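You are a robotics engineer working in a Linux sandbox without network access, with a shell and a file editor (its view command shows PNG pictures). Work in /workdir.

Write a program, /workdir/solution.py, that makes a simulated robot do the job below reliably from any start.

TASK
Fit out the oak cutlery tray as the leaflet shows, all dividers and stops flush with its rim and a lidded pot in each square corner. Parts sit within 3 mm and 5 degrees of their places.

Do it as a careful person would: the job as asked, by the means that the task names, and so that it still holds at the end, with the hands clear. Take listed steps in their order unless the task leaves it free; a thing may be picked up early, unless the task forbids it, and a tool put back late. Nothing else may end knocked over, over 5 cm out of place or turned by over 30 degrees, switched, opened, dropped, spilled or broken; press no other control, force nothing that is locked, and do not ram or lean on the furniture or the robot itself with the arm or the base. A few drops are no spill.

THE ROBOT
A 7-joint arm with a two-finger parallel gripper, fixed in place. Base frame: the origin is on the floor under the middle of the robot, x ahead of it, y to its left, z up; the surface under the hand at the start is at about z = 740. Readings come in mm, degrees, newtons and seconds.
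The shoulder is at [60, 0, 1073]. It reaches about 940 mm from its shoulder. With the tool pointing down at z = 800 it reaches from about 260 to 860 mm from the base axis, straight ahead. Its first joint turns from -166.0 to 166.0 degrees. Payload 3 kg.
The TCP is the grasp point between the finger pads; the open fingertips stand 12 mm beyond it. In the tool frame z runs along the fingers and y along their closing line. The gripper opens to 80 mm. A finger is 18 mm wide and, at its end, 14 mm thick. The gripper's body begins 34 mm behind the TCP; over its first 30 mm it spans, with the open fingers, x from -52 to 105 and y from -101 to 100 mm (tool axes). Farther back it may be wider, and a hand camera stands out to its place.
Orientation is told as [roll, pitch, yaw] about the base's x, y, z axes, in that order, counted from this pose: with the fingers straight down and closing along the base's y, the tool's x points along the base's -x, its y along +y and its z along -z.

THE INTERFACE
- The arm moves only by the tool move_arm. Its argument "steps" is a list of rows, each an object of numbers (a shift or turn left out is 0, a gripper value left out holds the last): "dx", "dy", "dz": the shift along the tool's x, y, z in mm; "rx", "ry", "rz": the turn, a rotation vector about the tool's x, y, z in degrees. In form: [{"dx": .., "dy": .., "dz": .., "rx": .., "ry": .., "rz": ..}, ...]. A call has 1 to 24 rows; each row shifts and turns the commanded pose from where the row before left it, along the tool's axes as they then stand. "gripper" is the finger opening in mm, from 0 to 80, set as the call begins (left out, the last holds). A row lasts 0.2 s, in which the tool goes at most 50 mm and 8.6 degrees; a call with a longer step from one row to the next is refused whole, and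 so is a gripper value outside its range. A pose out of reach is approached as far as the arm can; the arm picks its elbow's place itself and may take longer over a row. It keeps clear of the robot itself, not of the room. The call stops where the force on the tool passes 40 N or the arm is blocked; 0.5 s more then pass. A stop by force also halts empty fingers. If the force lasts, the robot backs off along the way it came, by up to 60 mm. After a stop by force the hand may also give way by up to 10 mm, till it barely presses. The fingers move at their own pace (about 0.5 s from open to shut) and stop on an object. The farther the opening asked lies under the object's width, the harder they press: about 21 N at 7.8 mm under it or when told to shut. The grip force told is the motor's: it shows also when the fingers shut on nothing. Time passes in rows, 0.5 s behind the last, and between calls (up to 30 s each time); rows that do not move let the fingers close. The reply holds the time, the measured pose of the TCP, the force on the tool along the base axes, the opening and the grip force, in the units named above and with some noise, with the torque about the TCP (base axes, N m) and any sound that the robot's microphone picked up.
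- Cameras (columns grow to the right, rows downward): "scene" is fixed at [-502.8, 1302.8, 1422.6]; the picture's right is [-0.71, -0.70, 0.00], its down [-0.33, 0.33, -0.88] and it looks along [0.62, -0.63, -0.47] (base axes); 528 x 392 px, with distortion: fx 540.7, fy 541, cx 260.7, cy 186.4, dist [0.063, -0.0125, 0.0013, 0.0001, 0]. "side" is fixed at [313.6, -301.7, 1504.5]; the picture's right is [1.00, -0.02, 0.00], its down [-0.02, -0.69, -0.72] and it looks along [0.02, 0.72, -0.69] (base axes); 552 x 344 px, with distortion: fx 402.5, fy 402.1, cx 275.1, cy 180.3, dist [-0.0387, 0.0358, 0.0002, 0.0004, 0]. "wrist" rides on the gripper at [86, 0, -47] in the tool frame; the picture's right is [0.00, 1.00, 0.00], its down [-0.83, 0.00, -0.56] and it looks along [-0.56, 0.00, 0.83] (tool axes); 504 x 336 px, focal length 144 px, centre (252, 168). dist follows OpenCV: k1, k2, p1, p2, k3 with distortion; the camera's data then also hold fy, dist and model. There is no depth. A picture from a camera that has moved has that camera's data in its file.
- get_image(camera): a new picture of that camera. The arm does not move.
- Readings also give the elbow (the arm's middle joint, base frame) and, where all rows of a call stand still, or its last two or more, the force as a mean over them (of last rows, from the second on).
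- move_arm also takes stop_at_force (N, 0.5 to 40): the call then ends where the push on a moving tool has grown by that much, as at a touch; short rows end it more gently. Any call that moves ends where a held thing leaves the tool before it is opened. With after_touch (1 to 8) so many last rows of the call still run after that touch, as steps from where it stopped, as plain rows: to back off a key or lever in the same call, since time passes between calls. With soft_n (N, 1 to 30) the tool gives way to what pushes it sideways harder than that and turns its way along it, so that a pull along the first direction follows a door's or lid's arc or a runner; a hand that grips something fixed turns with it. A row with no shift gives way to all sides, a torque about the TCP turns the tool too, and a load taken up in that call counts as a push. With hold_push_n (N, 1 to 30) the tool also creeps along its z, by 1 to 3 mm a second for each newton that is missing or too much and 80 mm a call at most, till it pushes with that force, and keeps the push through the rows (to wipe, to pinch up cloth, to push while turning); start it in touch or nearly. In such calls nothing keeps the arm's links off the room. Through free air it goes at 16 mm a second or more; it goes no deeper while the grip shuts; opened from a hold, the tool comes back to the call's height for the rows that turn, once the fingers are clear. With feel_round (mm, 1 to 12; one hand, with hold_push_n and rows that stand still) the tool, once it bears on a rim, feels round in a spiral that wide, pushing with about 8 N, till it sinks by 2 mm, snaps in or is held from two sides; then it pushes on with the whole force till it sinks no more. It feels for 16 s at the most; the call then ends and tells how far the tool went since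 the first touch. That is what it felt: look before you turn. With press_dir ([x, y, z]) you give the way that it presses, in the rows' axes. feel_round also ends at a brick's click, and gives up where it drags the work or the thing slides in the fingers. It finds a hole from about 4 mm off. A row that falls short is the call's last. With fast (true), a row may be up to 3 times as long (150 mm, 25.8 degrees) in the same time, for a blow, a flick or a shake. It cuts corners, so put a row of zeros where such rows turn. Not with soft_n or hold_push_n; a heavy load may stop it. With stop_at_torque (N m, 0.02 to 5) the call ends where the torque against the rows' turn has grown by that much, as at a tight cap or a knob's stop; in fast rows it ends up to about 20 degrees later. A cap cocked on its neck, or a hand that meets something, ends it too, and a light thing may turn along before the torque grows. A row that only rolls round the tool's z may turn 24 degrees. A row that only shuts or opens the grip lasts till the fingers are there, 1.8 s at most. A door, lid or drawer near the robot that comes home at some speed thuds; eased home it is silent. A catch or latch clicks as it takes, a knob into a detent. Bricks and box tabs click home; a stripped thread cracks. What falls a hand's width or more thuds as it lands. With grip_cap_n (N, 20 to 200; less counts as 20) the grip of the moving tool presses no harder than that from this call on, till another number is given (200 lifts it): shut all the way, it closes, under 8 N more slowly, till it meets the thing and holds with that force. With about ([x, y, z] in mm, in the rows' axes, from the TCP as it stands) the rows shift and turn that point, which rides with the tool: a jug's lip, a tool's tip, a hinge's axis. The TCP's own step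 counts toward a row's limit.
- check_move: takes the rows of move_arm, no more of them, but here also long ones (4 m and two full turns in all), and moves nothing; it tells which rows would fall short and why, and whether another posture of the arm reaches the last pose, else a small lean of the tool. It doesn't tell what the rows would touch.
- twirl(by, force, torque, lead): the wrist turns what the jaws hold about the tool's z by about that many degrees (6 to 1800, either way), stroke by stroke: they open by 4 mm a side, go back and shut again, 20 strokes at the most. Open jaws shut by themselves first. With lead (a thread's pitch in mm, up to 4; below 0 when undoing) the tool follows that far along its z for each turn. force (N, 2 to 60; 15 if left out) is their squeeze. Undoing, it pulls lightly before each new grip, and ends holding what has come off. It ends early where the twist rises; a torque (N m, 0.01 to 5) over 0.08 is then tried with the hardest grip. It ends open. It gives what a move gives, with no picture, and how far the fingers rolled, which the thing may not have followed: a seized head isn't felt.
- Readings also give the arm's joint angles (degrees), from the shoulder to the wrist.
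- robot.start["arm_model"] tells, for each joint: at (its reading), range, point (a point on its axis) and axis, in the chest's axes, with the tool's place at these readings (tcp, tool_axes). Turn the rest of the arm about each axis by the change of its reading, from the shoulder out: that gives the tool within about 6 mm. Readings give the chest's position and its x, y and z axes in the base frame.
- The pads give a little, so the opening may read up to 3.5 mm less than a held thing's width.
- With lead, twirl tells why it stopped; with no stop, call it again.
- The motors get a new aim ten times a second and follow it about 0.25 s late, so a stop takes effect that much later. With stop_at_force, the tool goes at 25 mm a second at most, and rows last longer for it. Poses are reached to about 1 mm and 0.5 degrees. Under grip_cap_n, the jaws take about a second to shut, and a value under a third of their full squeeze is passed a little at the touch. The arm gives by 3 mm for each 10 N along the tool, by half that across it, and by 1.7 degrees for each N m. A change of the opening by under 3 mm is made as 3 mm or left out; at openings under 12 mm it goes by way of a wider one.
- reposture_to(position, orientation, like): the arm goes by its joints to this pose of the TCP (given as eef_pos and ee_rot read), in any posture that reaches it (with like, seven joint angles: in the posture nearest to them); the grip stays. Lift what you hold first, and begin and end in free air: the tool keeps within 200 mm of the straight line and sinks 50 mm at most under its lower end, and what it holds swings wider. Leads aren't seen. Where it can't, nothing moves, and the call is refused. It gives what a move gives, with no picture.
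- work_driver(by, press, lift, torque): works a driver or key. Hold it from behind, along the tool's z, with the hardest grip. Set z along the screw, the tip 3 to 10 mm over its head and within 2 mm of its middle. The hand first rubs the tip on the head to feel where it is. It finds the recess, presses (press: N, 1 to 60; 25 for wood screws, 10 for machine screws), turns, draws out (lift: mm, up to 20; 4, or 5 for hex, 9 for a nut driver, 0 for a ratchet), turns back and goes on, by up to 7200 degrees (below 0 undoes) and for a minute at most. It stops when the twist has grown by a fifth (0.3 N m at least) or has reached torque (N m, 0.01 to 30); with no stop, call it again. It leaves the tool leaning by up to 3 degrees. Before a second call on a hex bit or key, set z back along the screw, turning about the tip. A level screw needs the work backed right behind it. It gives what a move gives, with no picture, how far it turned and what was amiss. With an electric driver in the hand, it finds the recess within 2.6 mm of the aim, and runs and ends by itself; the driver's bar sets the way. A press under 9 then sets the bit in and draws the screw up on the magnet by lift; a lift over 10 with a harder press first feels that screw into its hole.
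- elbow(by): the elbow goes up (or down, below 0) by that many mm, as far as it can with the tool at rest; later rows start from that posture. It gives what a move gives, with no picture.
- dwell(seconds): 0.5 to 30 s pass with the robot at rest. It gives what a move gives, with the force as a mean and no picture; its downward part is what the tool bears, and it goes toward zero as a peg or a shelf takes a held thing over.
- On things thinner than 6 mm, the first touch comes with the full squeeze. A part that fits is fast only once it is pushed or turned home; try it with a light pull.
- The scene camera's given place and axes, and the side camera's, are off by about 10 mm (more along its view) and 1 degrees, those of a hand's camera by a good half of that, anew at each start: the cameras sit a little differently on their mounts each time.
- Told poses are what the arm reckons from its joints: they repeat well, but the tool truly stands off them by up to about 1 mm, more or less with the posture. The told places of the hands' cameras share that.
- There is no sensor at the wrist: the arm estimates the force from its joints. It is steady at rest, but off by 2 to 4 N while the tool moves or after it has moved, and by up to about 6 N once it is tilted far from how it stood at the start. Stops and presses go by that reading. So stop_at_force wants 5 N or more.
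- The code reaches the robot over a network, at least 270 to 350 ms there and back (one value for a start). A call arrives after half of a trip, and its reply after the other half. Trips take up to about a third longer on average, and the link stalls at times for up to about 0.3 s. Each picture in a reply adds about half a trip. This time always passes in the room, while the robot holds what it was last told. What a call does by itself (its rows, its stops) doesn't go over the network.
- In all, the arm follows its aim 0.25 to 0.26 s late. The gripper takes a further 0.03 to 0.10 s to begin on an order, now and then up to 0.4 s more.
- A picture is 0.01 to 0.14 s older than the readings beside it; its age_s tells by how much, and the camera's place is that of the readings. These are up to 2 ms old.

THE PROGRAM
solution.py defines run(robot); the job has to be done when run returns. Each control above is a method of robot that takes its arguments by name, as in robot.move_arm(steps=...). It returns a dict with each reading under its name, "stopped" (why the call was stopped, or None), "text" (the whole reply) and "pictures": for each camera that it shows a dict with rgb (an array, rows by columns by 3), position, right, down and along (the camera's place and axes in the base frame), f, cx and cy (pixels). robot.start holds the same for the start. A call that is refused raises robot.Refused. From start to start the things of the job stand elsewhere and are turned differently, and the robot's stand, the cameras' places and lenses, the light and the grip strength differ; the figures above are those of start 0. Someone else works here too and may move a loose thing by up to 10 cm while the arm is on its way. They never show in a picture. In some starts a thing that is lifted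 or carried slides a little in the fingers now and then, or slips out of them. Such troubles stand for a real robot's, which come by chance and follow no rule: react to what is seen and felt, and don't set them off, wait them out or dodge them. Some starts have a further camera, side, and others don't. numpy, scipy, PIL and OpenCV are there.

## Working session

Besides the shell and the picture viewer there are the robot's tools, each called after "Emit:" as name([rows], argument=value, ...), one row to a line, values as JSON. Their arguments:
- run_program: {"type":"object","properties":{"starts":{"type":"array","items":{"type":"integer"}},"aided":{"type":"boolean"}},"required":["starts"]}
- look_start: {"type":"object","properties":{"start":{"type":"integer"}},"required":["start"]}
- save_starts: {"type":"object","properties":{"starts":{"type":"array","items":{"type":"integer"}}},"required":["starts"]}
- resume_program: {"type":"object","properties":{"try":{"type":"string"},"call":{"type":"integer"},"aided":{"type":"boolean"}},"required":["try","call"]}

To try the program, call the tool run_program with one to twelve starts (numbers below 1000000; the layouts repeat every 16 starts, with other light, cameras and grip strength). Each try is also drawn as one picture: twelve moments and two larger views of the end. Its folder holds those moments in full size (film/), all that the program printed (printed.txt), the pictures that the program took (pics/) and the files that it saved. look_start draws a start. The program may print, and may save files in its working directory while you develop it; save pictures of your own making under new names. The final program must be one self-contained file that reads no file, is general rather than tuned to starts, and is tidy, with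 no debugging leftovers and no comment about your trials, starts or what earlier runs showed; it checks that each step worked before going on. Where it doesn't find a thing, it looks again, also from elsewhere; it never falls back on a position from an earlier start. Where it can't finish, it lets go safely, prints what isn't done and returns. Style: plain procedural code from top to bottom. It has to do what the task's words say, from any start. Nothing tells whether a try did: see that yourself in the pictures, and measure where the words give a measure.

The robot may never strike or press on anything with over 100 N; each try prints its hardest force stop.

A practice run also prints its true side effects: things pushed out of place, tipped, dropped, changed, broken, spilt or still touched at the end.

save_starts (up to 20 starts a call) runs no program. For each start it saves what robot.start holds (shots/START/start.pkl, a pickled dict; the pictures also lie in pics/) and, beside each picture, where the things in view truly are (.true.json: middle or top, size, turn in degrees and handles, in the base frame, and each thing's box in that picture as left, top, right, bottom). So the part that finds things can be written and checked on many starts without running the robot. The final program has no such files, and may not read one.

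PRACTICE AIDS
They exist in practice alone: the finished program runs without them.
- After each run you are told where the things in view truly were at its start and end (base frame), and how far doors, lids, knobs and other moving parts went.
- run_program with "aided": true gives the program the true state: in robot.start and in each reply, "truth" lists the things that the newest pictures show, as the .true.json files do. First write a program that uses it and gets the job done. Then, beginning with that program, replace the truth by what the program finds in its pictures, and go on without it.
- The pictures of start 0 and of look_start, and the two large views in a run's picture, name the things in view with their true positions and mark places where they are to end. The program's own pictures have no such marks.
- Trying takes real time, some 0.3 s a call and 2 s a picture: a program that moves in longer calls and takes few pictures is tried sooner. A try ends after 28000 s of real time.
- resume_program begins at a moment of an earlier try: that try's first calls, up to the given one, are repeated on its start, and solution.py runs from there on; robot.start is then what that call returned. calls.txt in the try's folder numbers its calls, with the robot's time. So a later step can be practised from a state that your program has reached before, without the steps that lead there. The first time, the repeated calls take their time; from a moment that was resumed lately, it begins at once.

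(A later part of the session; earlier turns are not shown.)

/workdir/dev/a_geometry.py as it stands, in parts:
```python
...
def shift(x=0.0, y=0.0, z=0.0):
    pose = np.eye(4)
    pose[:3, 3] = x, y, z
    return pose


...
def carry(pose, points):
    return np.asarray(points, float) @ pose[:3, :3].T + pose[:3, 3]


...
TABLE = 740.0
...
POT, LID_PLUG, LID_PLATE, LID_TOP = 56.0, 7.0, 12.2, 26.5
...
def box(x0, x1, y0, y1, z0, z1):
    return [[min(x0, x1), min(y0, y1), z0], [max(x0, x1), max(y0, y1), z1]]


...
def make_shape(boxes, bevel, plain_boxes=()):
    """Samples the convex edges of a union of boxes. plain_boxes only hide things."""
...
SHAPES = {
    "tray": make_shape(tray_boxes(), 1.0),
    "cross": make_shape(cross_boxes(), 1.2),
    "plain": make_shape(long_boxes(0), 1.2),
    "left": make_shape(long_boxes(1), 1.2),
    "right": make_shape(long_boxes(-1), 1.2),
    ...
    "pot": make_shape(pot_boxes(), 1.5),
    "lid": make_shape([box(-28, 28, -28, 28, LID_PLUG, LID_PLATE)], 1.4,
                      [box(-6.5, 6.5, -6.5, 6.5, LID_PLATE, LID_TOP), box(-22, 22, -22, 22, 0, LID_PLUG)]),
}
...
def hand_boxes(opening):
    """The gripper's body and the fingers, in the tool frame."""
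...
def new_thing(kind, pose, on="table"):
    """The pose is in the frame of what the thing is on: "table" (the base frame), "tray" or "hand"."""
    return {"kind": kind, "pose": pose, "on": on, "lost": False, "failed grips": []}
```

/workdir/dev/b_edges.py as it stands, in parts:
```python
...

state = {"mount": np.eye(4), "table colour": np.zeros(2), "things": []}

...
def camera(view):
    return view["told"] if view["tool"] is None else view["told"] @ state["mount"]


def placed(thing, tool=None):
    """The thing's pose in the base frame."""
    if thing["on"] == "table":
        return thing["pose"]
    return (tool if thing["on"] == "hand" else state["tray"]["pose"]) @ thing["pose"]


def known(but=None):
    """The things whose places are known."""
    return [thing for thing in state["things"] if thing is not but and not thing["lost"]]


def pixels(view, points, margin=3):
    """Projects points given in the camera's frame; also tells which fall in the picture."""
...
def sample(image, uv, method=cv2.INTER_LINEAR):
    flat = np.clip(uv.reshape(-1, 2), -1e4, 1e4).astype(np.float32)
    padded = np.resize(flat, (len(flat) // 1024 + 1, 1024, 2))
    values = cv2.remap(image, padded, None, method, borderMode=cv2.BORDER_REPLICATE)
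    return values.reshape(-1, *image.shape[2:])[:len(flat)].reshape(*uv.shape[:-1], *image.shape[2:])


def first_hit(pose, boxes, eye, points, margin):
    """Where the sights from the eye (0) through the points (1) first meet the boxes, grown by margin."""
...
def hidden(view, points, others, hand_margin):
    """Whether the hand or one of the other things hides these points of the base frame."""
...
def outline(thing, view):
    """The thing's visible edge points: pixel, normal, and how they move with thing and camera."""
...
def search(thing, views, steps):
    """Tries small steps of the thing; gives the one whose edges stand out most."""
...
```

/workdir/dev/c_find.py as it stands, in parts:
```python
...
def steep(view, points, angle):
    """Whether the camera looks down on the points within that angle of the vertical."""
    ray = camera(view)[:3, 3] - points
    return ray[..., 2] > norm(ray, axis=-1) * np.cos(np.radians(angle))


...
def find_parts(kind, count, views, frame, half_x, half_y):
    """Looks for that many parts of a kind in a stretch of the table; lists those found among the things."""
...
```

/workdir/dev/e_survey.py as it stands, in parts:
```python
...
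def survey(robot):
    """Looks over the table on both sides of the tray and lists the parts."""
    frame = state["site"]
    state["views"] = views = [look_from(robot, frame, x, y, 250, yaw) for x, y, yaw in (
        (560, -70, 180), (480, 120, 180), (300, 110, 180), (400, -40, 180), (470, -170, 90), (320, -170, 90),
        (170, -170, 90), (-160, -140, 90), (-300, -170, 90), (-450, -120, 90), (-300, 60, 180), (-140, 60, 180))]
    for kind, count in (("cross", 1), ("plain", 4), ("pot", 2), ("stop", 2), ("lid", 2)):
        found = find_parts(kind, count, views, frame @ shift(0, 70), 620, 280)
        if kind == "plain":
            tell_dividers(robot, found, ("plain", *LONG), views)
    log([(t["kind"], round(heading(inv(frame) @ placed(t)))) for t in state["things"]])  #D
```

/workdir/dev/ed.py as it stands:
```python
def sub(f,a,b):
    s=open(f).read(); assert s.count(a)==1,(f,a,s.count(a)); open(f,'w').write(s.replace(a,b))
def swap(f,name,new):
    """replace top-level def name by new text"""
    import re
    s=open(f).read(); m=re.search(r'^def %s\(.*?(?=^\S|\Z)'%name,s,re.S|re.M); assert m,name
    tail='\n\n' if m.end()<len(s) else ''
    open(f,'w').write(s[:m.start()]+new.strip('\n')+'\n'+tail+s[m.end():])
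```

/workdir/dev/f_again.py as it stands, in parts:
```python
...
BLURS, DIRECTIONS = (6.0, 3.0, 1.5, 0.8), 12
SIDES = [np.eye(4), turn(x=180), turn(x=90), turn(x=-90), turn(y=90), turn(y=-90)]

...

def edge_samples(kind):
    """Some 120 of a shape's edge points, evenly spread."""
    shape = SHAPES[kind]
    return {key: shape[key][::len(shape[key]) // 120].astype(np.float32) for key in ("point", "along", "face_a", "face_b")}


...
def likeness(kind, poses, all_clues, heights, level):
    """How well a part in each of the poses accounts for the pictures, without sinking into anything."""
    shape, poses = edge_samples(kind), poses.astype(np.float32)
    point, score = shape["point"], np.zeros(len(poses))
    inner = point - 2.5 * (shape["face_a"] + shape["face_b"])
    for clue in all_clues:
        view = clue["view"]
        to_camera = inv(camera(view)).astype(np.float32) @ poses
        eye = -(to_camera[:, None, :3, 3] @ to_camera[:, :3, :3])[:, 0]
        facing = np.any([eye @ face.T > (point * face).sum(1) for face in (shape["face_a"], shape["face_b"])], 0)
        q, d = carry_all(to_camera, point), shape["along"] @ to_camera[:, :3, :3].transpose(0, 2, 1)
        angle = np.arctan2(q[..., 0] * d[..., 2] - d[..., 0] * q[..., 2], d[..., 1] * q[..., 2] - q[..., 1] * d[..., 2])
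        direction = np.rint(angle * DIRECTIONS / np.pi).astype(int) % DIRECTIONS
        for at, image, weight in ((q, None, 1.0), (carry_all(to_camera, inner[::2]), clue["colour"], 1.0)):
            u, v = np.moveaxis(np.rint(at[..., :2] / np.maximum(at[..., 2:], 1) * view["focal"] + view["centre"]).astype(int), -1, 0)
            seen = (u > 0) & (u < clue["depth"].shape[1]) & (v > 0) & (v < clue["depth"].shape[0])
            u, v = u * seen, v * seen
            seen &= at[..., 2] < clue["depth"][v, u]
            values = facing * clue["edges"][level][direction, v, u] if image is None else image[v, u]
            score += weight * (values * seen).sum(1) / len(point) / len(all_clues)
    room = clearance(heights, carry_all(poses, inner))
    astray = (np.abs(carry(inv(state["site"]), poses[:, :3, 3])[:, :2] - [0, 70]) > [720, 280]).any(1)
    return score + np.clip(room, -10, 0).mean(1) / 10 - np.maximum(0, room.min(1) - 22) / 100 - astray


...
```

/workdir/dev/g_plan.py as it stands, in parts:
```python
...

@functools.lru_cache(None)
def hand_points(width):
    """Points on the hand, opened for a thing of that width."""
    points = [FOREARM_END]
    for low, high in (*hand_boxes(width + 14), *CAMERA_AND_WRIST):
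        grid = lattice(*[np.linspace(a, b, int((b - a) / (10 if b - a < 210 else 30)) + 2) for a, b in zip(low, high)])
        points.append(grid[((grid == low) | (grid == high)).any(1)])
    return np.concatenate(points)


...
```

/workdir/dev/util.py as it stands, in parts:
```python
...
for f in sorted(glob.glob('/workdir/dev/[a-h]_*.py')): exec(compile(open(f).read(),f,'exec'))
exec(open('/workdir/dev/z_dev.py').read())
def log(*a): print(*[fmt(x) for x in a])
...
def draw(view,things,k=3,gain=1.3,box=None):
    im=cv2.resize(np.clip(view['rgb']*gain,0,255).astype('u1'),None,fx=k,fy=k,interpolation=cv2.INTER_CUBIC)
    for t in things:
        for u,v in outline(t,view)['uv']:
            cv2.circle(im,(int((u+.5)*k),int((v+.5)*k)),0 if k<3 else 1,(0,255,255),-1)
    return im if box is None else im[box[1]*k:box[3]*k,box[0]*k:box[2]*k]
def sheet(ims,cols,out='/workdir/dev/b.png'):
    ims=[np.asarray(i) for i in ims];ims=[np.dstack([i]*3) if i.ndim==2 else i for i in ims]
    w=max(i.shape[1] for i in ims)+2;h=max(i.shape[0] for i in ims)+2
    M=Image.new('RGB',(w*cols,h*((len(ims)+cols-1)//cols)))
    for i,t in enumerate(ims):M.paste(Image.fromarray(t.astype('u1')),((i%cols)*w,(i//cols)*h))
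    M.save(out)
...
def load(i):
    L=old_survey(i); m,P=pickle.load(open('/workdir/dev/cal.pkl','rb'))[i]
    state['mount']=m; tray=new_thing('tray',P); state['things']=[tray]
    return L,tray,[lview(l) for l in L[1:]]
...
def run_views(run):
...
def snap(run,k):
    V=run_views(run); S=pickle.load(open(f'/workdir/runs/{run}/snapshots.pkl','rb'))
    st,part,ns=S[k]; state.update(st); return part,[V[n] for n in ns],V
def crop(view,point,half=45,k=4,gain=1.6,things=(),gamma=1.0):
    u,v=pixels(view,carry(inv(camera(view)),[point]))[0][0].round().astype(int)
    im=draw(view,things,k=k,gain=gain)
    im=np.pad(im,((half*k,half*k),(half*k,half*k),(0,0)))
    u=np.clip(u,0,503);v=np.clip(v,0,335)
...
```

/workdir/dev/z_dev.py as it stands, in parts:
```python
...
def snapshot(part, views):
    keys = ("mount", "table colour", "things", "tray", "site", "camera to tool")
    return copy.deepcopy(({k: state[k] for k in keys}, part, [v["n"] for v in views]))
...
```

View /workdir/dev/b.png

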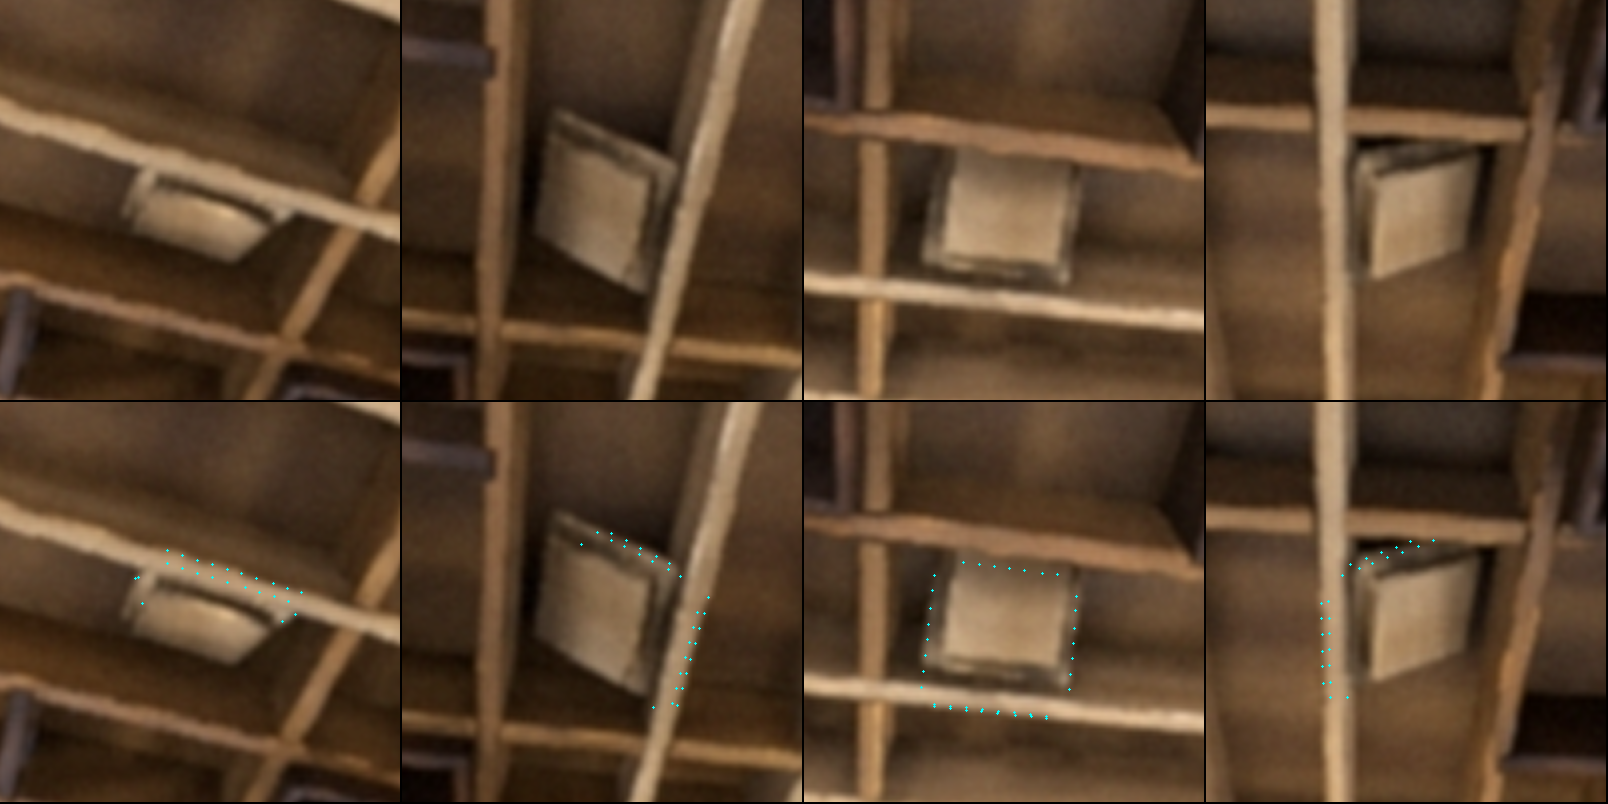

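```bash
cd /workdir/dev; cp -r /workdir/dev /workdir/dev_v2; python3 - <<'E'
from ed import *
sub('a_geometry.py','''    "lid": make_shape([box(-28, 28, -28, 28, LID_PLUG, LID_PLATE)], 1.4,
                      [box(-6.5, 6.5, -6.5, 6.5, LID_PLATE, LID_TOP), box(-22, 22, -22, 22, 0, LID_PLUG)]),''',
'''    "lid": make_shape([box(-28, 28, -28, 28, LID_PLUG, LID_PLATE), box(-22.5, 22.5, -22.5, 22.5, 0, LID_PLUG)], 1.4,
                      [box(-6.5, 6.5, -6.5, 6.5, LID_PLATE, LID_TOP)]),''')
E
cat > cache.py <<'E'
exec(open('util.py').read())
import os
from multiprocessing import Pool
def log(*a): pass
def one(run):
    f=f'/workdir/runs/{run}/survey.pkl'
    if os.path.exists(f): return
    V=run_views(run); S=pickle.load(open(f'/workdir/runs/{run}/snapshots.pkl','rb'))
    if not S: return
    st=S[0][0]; state.update(st)
    l=[x for x in open(f'/workdir/runs/{run}/dev.txt') if re.search(r'c\d+ tray [0-9]',x)][-1]; c=int(l.split()[1][1:])
    views=[v for v in V if v['call']>c][:12]
    tray=new_thing('tray',st['site']); state.update(tray=tray,things=[tray])
    for kind, count in (("cross", 1), ("plain", 4), ("pot", 2), ("stop", 2), ("lid", 2)):
        found=find_parts(kind, count, views, st['site'] @ shift(0, 70), 620, 280)
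        if kind=='plain':
            T={tuple(t['centre']):t for n,kw,r in pickle.load(open(f'/workdir/runs/{run}/calls.pkl','rb'))[1][:views[-1]['call']] for t in r.get('truth') or [] if 'divider' in t['name']}
            for p in found:
                t=min(T.values(),key=lambda t:norm(np.array(t['centre'][:2])-p['pose'][:2,3]))
                if 'housed' in t['name']: p['kind']='left'
    pickle.dump((state['things'],[v['n'] for v in views]),open(f,'wb'))
    return run,[(t['kind'],round(t.get('score',0),2)) for t in state['things']]
if __name__=='__main__':
    runs=[d.split('/')[-1] for a in sys.argv[1:] for d in sorted(glob.glob(f'/workdir/runs/{a}*')) if os.path.exists(d+'/snapshots.pkl')]
    with Pool(2) as P:
        for l in P.imap(one,runs): print(l,flush=True)
E
OMP_NUM_THREADS=1 timeout 570 python3 cache.py 013 014 015
```

```text
('013_start0', [('tray', 0), ('cross', np.float64(0.36)), ('left', np.float64(0.45)), ('left', np.float64(0.44)), ('plain', np.float64(0.33)), ('plain', np.float64(0.31)), ('pot', np.float64(0.4)), ('pot', np.float64(0.37)), ('stop', np.float64(0.45)), ('stop', np.float64(0.43)), ('lid', np.float64(0.25)), ('lid', np.float64(0.15))])
('013_start1', [('tray', 0), ('cross', np.float64(0.2)), ('plain', np.float64(0.37)), ('left', np.float64(0.31)), ('left', np.float64(0.28)), ('plain', np.float64(0.26)), ('pot', np.float64(0.31)), ('pot', np.float64(0.27)), ('stop', np.float64(0.31)), ('stop', np.float64(0.31)), ('lid', np.float64(0.34)), ('lid', np.float64(0.19))])
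('013_start2', [('tray', 0), ('cross', np.float64(0.31)), ('left', np.float64(0.38)), ('left', np.float64(0.35)), ('plain', np.float64(0.31)), ('plain', np.float64(0.28)), ('pot', np.float64(0.37)), ('pot', np.float64(0.36)), ('stop', np.float64(0.36)), ('stop', np.float64(0.36)), ('lid', np.float64(0.28)), ('lid', np.float64(0.13))])
('013_start4', [('tray', 0), ('cross', np.float64(0.39)), ('left', np.float64(0.43)), ('left', np.float64(0.43)), ('plain', np.float64(0.33)), ('plain', np.float64(0.28)), ('pot', np.float64(0.42)), ('pot', np.float64(0.42)), ('stop', np.float64(0.44)), ('stop', np.float64(0.41)), ('lid', np.float64(0.24)), ('lid', np.float64(0.13))])
('013_start5', [('tray', 0), ('cross', np.float64(0.3)), ('left', np.float64(0.39)), ('left', np.float64(0.38)), ('plain', np.float64(0.33)), ('plain', np.float64(0.2)), ('pot', np.float64(0.34)), ('pot', np.float64(0.33)), ('stop', np.float64(0.36)), ('stop', np.float64(0.36)), ('lid', np.float64(0.25)), ('lid', np.float64(0.22))])
('013_start7', [('tray', 0), ('cross', np.float64(0.37)), ('left', np.float64(0.44)), ('left', np.float64(0.42)), ('plain', np.float64(0.36)), ('plain', np.float64(0.32)), ('pot', np.float64(0.4)), ('pot', np.float64(0.37)), ('stop', np.float64(0.43)), ('stop', np.float64(0.41)), ('lid', np.float64(0.37)), ('lid', np.float64(0.27))])
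('014_start12', [('tray', 0), ('cross', np.float64(0.26)), ('left', np.float64(0.33)), ('left', np.float64(0.3)), ('plain', np.float64(0.23)), ('plain', np.float64(0.18)), ('pot', np.float64(0.28)), ('pot', np.float64(0.24)), ('stop', np.float64(0.29)), ('stop', np.float64(0.26)), ('lid', np.float64(0.14)), ('lid', np.float64(0.13))])
None
('014_start14', [('tray', 0), ('cross', np.float64(0.23)), ('plain', np.float64(0.32)), ('left', np.float64(0.31)), ('plain', np.float64(0.3)), ('left', np.float64(0.3)), ('pot', np.float64(0.32)), ('pot', np.float64(0.29)), ('stop', np.float64(0.33)), ('stop', np.float64(0.3)), ('lid', np.float64(0.25)), ('lid', np.float64(0.24))])
('014_start15', [('tray', 0), ('cross', np.float64(0.25)), ('plain', np.float64(0.36)), ('left', np.float64(0.33)), ('plain', np.float64(0.33)), ('left', np.float64(0.33)), ('pot', np.float64(0.36)), ('pot', np.float64(0.31)), ('stop', np.float64(0.35)), ('stop', np.float64(0.32)), ('lid', np.float64(0.28)), ('lid', np.float64(0.22))])
('014_start3', [('tray', 0), ('cross', np.float64(0.47)), ('left', np.float64(0.5)), ('left', np.float64(0.5)), ('plain', np.float64(0.38)), ('plain', np.float64(0.33)), ('pot', np.float64(0.5)), ('pot', np.float64(0.48)), ('stop', np.float64(0.51)), ('stop', np.float64(0.49)), ('lid', np.float64(0.33)), ('lid', np.float64(0.18))])
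('014_start6', [('tray', 0), ('cross', np.float64(0.5)), ('left', np.float64(0.54)), ('left', np.float64(0.49)), ('plain', np.float64(0.41)), ('plain', np.float64(0.31)), ('pot', np.float64(0.51)), ('pot', np.float64(0.51)), ('stop', np.float64(0.46)), ('stop', np.float64(0.46)), ('lid', np.float64(0.33)), ('lid', np.float64(0.32))])
('014_start8', [('tray', 0), ('cross', np.float64(0.38)), ('left', np.float64(0.46)), ('plain', np.float64(0.44)), ('left', np.float64(0.43)), ('plain', np.float64(0.38)), ('pot', np.float64(0.43)), ('pot', np.float64(0.43)), ('stop', np.float64(0.46)), ('stop', np.float64(0.45)), ('lid', np.float64(0.32)), ('lid', np.float64(0.22))])
('014_start9', [('tray', 0), ('cross', np.float64(0.35)), ('plain', np.float64(0.49)), ('left', np.float64(0.41)), ('left', np.float64(0.37)), ('plain', np.float64(0.34)), ('pot', np.float64(0.45)), ('pot', np.float64(0.31)), ('stop', np.float64(0.42)), ('stop', np.float64(0.42)), ('lid', np.float64(0.37)), ('lid', np.float64(0.34))])
('015_start12', [('tray', 0), ('cross', np.float64(0.23)), ('left', np.float64(0.34)), ('left', np.float64(0.29)), ('plain', np.float64(0.23)), ('plain', np.float64(0.16)), ('pot', np.float64(0.27)), ('pot', np.float64(0.24)), ('stop', np.float64(0.29)), ('stop', np.float64(0.26)), ('lid', np.float64(0.21)), ('lid', np.float64(0.18))])
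('015_start14', [('tray', 0), ('cross', np.float64(0.24)), ('plain', np.float64(0.31)), ('left', np.float64(0.3)), ('left', np.float64(0.3)), ('plain', np.float64(0.3)), ('pot', np.float64(0.33)), ('pot', np.float64(0.29)), ('stop', np.float64(0.33)), ('stop', np.float64(0.28)), ('lid', np.float64(0.25)), ('lid', np.float64(0.24))])
('015_start3', [('tray', 0), ('cross', np.float64(0.46)), ('left', np.float64(0.51)), ('left', np.float64(0.49)), ('plain', np.float64(0.34)), ('plain', np.float64(0.32)), ('pot', np.float64(0.49)), ('pot', np.float64(0.46)), ('stop', np.float64(0.49)), ('stop', np.float64(0.48)), ('lid', np.float64(0.32)), ('lid', np.float64(0.2))])
('015_start6', [('tray', 0), ('cross', np.float64(0.5)), ('left', np.float64(0.56)), ('left', np.float64(0.52)), ('plain', np.float64(0.44)), ('plain', np.float64(0.34)), ('pot', np.float64(0.51)), ('pot', np.float64(0.5)), ('stop', np.float64(0.45)), ('stop', np.float64(0.45)), ('lid', np.float64(0.37)), ('lid', np.float64(0.33))])
('015_start8', [('tray', 0), ('cross', np.float64(0.42)), ('left', np.float64(0.46)), ('left', np.float64(0.44)), ('plain', np.float64(0.43)), ('plain', np.float64(0.42)), ('pot', np.float64(0.44)), ('pot', np.float64(0.42)), ('stop', np.float64(0.49)), ('stop', np.float64(0.46)), ('lid', np.float64(0.36)), ('lid', np.float64(0.26))])
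('015_start9', [('tray', 0), ('cross', np.float64(0.34)), ('plain', np.float64(0.49)), ('left', np.float64(0.41)), ('plain', np.float64(0.35)), ('left', np.float64(0.34)), ('pot', np.float64(0.42)), ('pot', np.float64(0.35)), ('stop', np.float64(0.43)), ('stop', np.float64(0.39)), ('lid', np.float64(0.38)), ('lid', np.float64(0.34))])
```

```bash
cd /workdir/runs; python3 - <<'E'
import glob,re,numpy as np
for d in sorted(glob.glob('01[345]*')):
    L=open(d+'/dev.txt').read()
    tray=re.findall(r'c\d+ tray ([0-9.]+) ([0-9.]+)',L)
    def m(p):
        a=[float(x) for x in re.findall(p,L)]
        return f"{np.median(a):.2f}/{np.percentile(a,10):.2f}" if a else '-'
    print(d,tray,'track',m(r'    tray ([0-9.]+)'),'pre',*[k+':'+m(r'pre-grasp '+k+r' \d+ ([0-9.]+)') for k in ('cross','plain','stop','pot','lid')],'seat',*[m(r'seated '+k+r' \d+ \[([0-9.]+)') for k in ('cross','plain','stop','pot','lid')])
E
grep -h " lid \[\[" 01[35]*/dev.txt | cut -c1-150
```

```text
013_start0 [('0.59', '1.00')] track 0.56/0.52 pre cross:0.53/0.53 plain:0.64/0.60 stop:0.67/0.66 pot:0.63/0.62 lid:0.51/0.19 seat - - - - -
013_start1 [('0.49', '1.00')] track 0.48/0.46 pre cross:0.44/0.44 plain:0.56/0.52 stop:0.43/0.39 pot:0.46/0.42 lid:- seat - - - - -
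013_start2 [('0.54', '1.00')] track 0.53/0.50 pre cross:0.54/0.47 plain:0.55/0.52 stop:0.61/0.59 pot:0.15/0.02 lid:- seat - - - - -
013_start4 [('0.30', '0.00'), ('0.63', '1.00')] track 0.60/0.54 pre cross:0.68/0.68 plain:0.58/0.56 stop:0.66/0.63 pot:0.65/0.64 lid:0.54/0.54 seat - - - - -
013_start5 [('0.55', '1.00')] track 0.53/0.51 pre cross:0.49/0.49 plain:0.53/0.50 stop:0.57/0.56 pot:0.56/0.56 lid:0.47/0.42 seat - - - - -
013_start7 [('0.61', '1.00')] track 0.59/0.54 pre cross:0.53/0.53 plain:0.56/0.55 stop:0.59/0.55 pot:0.61/0.57 lid:0.49/0.44 seat - - - - -
014_start12 [('0.49', '1.00')] track 0.51/0.47 pre cross:0.47/0.47 plain:0.46/0.45 stop:- pot:- lid:- seat 0.50/0.50 0.54/0.54 - - -
014_start13 [('0.57', '1.00')] track 0.57/0.52 pre cross:0.61/0.61 plain:0.66/0.62 stop:0.64/0.62 pot:0.58/0.57 lid:0.56/0.54 seat 0.60/0.58 0.68/0.67 0.56/0.54 0.54/0.53 0.63/0.59
014_start14 [('0.50', '1.00')] track 0.49/0.46 pre cross:0.51/0.51 plain:0.57/0.57 stop:- pot:- lid:- seat 0.51/0.51 0.54/0.53 - - -
014_start15 [('0.53', '1.00')] track 0.51/0.47 pre cross:0.53/0.53 plain:0.65/0.61 stop:0.53/0.50 pot:0.55/0.52 lid:0.53/0.45 seat 0.57/0.55 0.62/0.60 0.54/0.48 0.49/0.46 0.54/0.47
014_start3 [('0.66', '1.00')] track 0.65/0.58 pre cross:0.58/0.58 plain:0.59/0.54 stop:0.00/0.00 pot:- lid:- seat 0.77/0.77 0.72/0.72 - - -
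014_start6 [('0.68', '1.00')] track 0.62/0.60 pre cross:0.73/0.73 plain:0.71/0.69 stop:- pot:- lid:- seat 0.77/0.77 0.69/0.69 - - -
014_start8 [('0.61', '0.86')] track - pre cross:0.56/0.00 plain:- stop:- pot:- lid:- seat - - - - -
014_start9 [('0.61', '1.00')] track 0.58/0.52 pre cross:0.56/0.54 plain:0.70/0.66 stop:0.59/0.56 pot:- lid:- seat 0.61/0.61 0.69/0.69 0.58/0.58 - -
015_start12 [('0.49', '1.00')] track - pre cross:0.47/0.45 plain:- stop:- pot:- lid:- seat - - - - -
015_start14 [('0.50', '1.00')] track 0.52/0.46 pre cross:0.46/0.44 plain:0.56/0.55 stop:0.55/0.54 pot:0.48/0.22 lid:0.50/0.50 seat 0.49/0.49 0.56/0.55 0.49/0.47 0.48/0.48 -
015_start3 [('0.66', '1.00')] track 0.65/0.59 pre cross:0.60/0.60 plain:0.60/0.59 stop:0.66/0.64 pot:0.66/0.64 lid:0.57/0.57 seat 0.76/0.74 0.77/0.72 0.67/0.63 0.66/0.65 0.66/0.64
015_start6 [('0.68', '1.00')] track 0.65/0.60 pre cross:0.68/0.68 plain:0.70/0.68 stop:0.70/0.67 pot:0.67/0.61 lid:0.55/0.25 seat 0.77/0.76 0.71/0.71 0.66/0.58 0.62/0.62 0.68/0.64
015_start8 [('0.61', '1.00')] track 0.61/0.56 pre cross:0.62/0.62 plain:0.64/0.62 stop:0.70/0.69 pot:0.63/0.60 lid:0.45/0.41 seat 0.68/0.67 0.71/0.68 0.64/0.62 0.60/0.60 0.69/0.65
015_start9 [('0.60', '1.00')] track 0.59/0.53 pre cross:0.65/0.60 plain:0.67/0.67 stop:0.63/0.60 pot:0.59/0.57 lid:0.51/0.51 seat 0.64/0.61 0.71/0.67 0.56/0.55 0.61/0.59 0.63/0.61
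130s c69 lid [[0.27 0.47 0.50 479 -65] [0.15 0.53 0.33 337 -62] [0.00 0.31 0.00 -184 337] [-0.00 0.18 0.00 -380 -51]]
125s c69 lid [[0.34 0.54 0.80 441 60] [0.19 0.46 0.43 490 -110] [0.00 0.29 0.00 -206 88] [-0.00 0.16 0.00 -382 -49]]
125s c69 lid [[0.30 0.50 0.61 340 189] [0.14 0.50 0.34 299 59] [0.00 0.30 0.00 -215 312] [0.00 0.33 0.00 -530 -205]]
176s c91 lid [[0.25 0.51 0.45 404 -73] [0.14 0.58 0.30 464 24] [0.00 0.31 0.00 -197 84] [0.00 0.42 0.00 -79 275]]
125s c69 lid [[0.25 0.45 0.59 388 -74] [0.23 0.43 0.84 514 -21] [0.00 0.45 0.00 -151 305] [0.00 0.34 0.00 -574 -206]]
128s c69 lid [[0.37 0.57 0.64 460 16] [0.27 0.57 0.42 322 -59] [0.00 0.42 0.00 -127 324] [0.00 0.32 0.00 -202 89]]
130s c69 lid [[0.24 0.44 0.57 307 85] [0.20 0.40 0.88 400 10] [0.00 0.28 0.00 -248 233] [0.00 0.37 0.00 -572 -206]]
128s c69 lid [[0.26 0.46 0.53 437 15] [0.25 0.49 0.47 289 -31] [0.00 0.42 0.00 -128 277] [0.00 0.21 0.00 -378 -56]]
130s c69 lid [[0.37 0.57 0.60 516 -46] [0.19 0.58 0.35 298 15] [0.00 0.35 0.00 -574 -205] [0.00 0.47 0.00 -87 253]]
126s c69 lid [[0.38 0.58 0.52 324 -47] [0.27 0.53 0.45 522 -99] [0.00 0.51 0.00 -153 299] [0.00 0.29 0.00 -201 86]]
131s c69 lid [[0.38 0.60 0.48 481 -20] [0.26 0.53 0.45 392 -66] [0.00 0.41 0.00 -107 258] [0.00 0.25 0.00 -204 86]]
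127s c69 lid [[0.38 0.58 0.55 316 -59] [0.36 0.56 0.53 288 140] [0.00 0.21 0.00 -385 -50] [0.00 0.41 0.00 -182 249]]
```

```bash
cd /workdir/dev; python3 - <<'E'
from ed import *
swap('f_again.py','clues','''
def palette(warmth, light):
    """How common each colour is among these, with some allowance for shade."""
    counts = np.histogram2d(light, warmth, 60, [[-4, 2], [-1.5, 1.5]])[0]
    return cv2.GaussianBlur(counts / max(counts.sum(), 1), (0, 0), sigmaX=0.9, sigmaY=2.0).astype(np.float32)


def learn_colours(views):
    """Keeps the palette of each kind of part."""
    for kind in {thing["kind"] for thing in known(state["tray"])}:
        found = [np.zeros((0, 2))]
        for part, view in itertools.product([thing for thing in known() if thing["kind"] == kind], views):
            if steep(view, part["pose"][:3, 3], 60):
                warmth, light, seen = colours(view, carry(part["pose"], edge_samples(kind)["inner"]), others=known(part))
                found.append(np.c_[warmth, light][seen])
        state["palettes"][kind] = palette(*np.concatenate(found).T)


def colour_evidence(view, kind, on_table, on_things):
    """How much more each pixel's colour speaks for the part than for what should be seen there (-1 to 1)."""
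    warmth, light = tones(view["rgb"])
    bins = np.dstack([(warmth + 1.5) * 20, (light + 4) * 10]) - 0.5
    own = sample(state["palettes"].get(kind, palette(warmth[on_things], light[on_things])), bins)
    table, things = (sample(palette(warmth[mask], light[mask]), bins) for mask in (on_table, on_things))
    return np.tanh(np.log((own + CE[0]) / (np.where(on_things, things, table) * CE[2] + CE[1])) / CE[3])


def stray_edges(view):
    """The picture's edges that no known thing accounts for, by blur and direction."""
    logs = np.log(view["rgb"] + 8)
    gx, gy = (cv2.Sobel(logs, -1, *order, scale=1 / 4) for order in ((1, 0), (0, 1)))
    xx, yy, xy = ((a * b).sum(2) for a, b in ((gx, gx), (gy, gy), (gx, gy)))
    strength, angle = np.sqrt(xx + yy), np.arctan2(2 * xy, xx - yy) / 2
    uv, across = np.dstack(np.indices(angle.shape)[::-1]), np.dstack([np.cos(angle), np.sin(angle)])
    ridge = (strength >= sample(strength, uv + across)) & (strength > sample(strength, uv - across))
    edges = ridge * strength ** 2 / (strength ** 2 + CE[4] ** 2)
    lines = [outline(thing, view) for thing in known()]
    spots, normals = (np.concatenate([line[key] for line in lines]) for key in ("uv", "normal"))
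    maps = []
    for direction in np.arange(DIRECTIONS) * np.pi / DIRECTIONS:
        normal = np.array([np.cos(direction), np.sin(direction)])
        own = (edges * np.abs(across @ normal) ** 30).astype(np.float32)
        for spot in spots[np.abs(normals @ normal) > 0.9]:
            ends = [np.rint(16 * (spot + side * normal[::-1] * [-3, 3])).astype(int).tolist() for side in (-1, 1)]
            cv2.line(own, *ends, 0.0, 2, shift=4)
        maps.append([2.5 * blur * (cv2.GaussianBlur(own, (0, 0), blur) - cv2.GaussianBlur(own, (0, 0), 3 * blur + 3))
                     for blur in BLURS])
    return np.tanh(np.swapaxes(maps, 0, 1))


def clues(view, kind):
    """What a picture tells of a part in an unknown pose, and the depth from which on it would be hidden."""
    uv = np.dstack(np.indices(view["rgb"].shape[:2])[::-1])[::2, ::2]
    rays = np.dstack([(uv - view["centre"]) / view["focal"], np.ones(uv.shape[:2])])
    eye, points = camera(view)[:3, 3], carry(camera(view), rays.reshape(-1, 3))
    to_hand = first_hit(view["tool"], hand_boxes(view["opening"]), eye, points, 3.0)
    to_things = np.min([first_hit(placed(t), SHAPES[t["kind"]]["boxes"], eye, points, -1.0) for t in known()], 0)
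    below = eye + (points - eye) * (eye[2] - TABLE) / np.maximum(eye[2] - points[:, 2:], 1e-3)
    over_table = (np.abs(carry(inv(state["site"]), below)[:, :2]) < [620, 180]).all(1)
    depth, on_things, on_table = (
        cv2.resize(np.float32(values).reshape(uv.shape[:2]), view["rgb"].shape[1::-1], interpolation=cv2.INTER_NEAREST)
        for values in (np.minimum(to_hand, to_things), to_things < to_hand, over_table & (to_things == to_hand)))
    return {"view": view, "edges": stray_edges(view), "depth": depth,
            "colour": colour_evidence(view, kind, on_table > 0, on_things > 0)}
''')
swap('f_again.py','edge_samples','''
@functools.lru_cache(None)
def edge_samples(kind):
    """Some 120 of a shape's edge points, evenly spread, and points a little inside them."""
    shape = dict(SHAPES[kind])
    shape["inner"] = shape["point"] - 2.5 * (shape["face_a"] + shape["face_b"])
    return {key: shape[key][::len(shape[key]) // 120].astype(np.float32)
            for key in ("point", "inner", "along", "face_a", "face_b")}
''')
sub('f_again.py','''    point, score = shape["point"], np.zeros(len(poses))
    inner = point - 2.5 * (shape["face_a"] + shape["face_b"])
''','''    point, inner, score = shape["point"], shape["inner"], np.zeros(len(poses))
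''')
sub('f_again.py','clue["colour"], 1.0)','clue["colour"], CE[5])')
sub('f_again.py','SIDES = [','CE = [1e-4, 1e-3, 1.0, 2.0, 0.2, 0.5]\nSIDES = [')
swap('c_find.py','colours','''
def tones(rgb):
    """Warmth and brightness, both logarithmic and counted from the table's."""
    logs = np.log(rgb + 4)
    return logs[..., 0] - logs[..., 2] - state["table colour"][0], logs[..., 1] - state["table colour"][1]


def colours(view, points, hand_margin=6.0, others=()):
    """Warmth and brightness at these points, and which of them are in sight."""
    uv, seen = pixels(view, carry(inv(camera(view)), points))
    seen[seen] = ~hidden(view, points[seen], others, hand_margin)
    return *tones(sample(view["rgb"], uv)), seen
''')
sub('b_edges.py','"things": []}','"things": [], "palettes": {}}')
sub('e_survey.py','''    log([(t["kind"], round''','''    learn_colours(views)
    log([(t["kind"], round''')
sub('z_dev.py','"site", "camera to tool")','"site", "camera to tool", "palettes")')
sub('util.py','''    st,part,ns=S[k]; state.update(st); return''','''    st,part,ns=S[k]; state.update(st)
    if 'palettes' not in st:
        things,sv=pickle.load(open(f'/workdir/runs/{run}/survey.pkl','rb'))
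        state.update(things=things,tray=things[0],palettes={}); learn_colours([V[n] for n in sv]); state['palettes']['right']=state['palettes']['left']; state.update(st)
    return''')
E
cat > t.py <<'E'
exec(open('util.py').read())
ims=[]
for run,k in (('015_start12',0),('015_start14',7),('015_start9',2),('015_start8',2)):
    part,views,V=snap(run,k); print(part['kind'])
    C=[clues(v,part['kind']) for v in views[:2]]
    for c in C: ims+=[draw(c['view'],[],k=1,gain=1.2),(c['colour']+1)*127]
sheet(ims,4)
E
python3 t.py
```

```text
cross
lid
stop
pot
```

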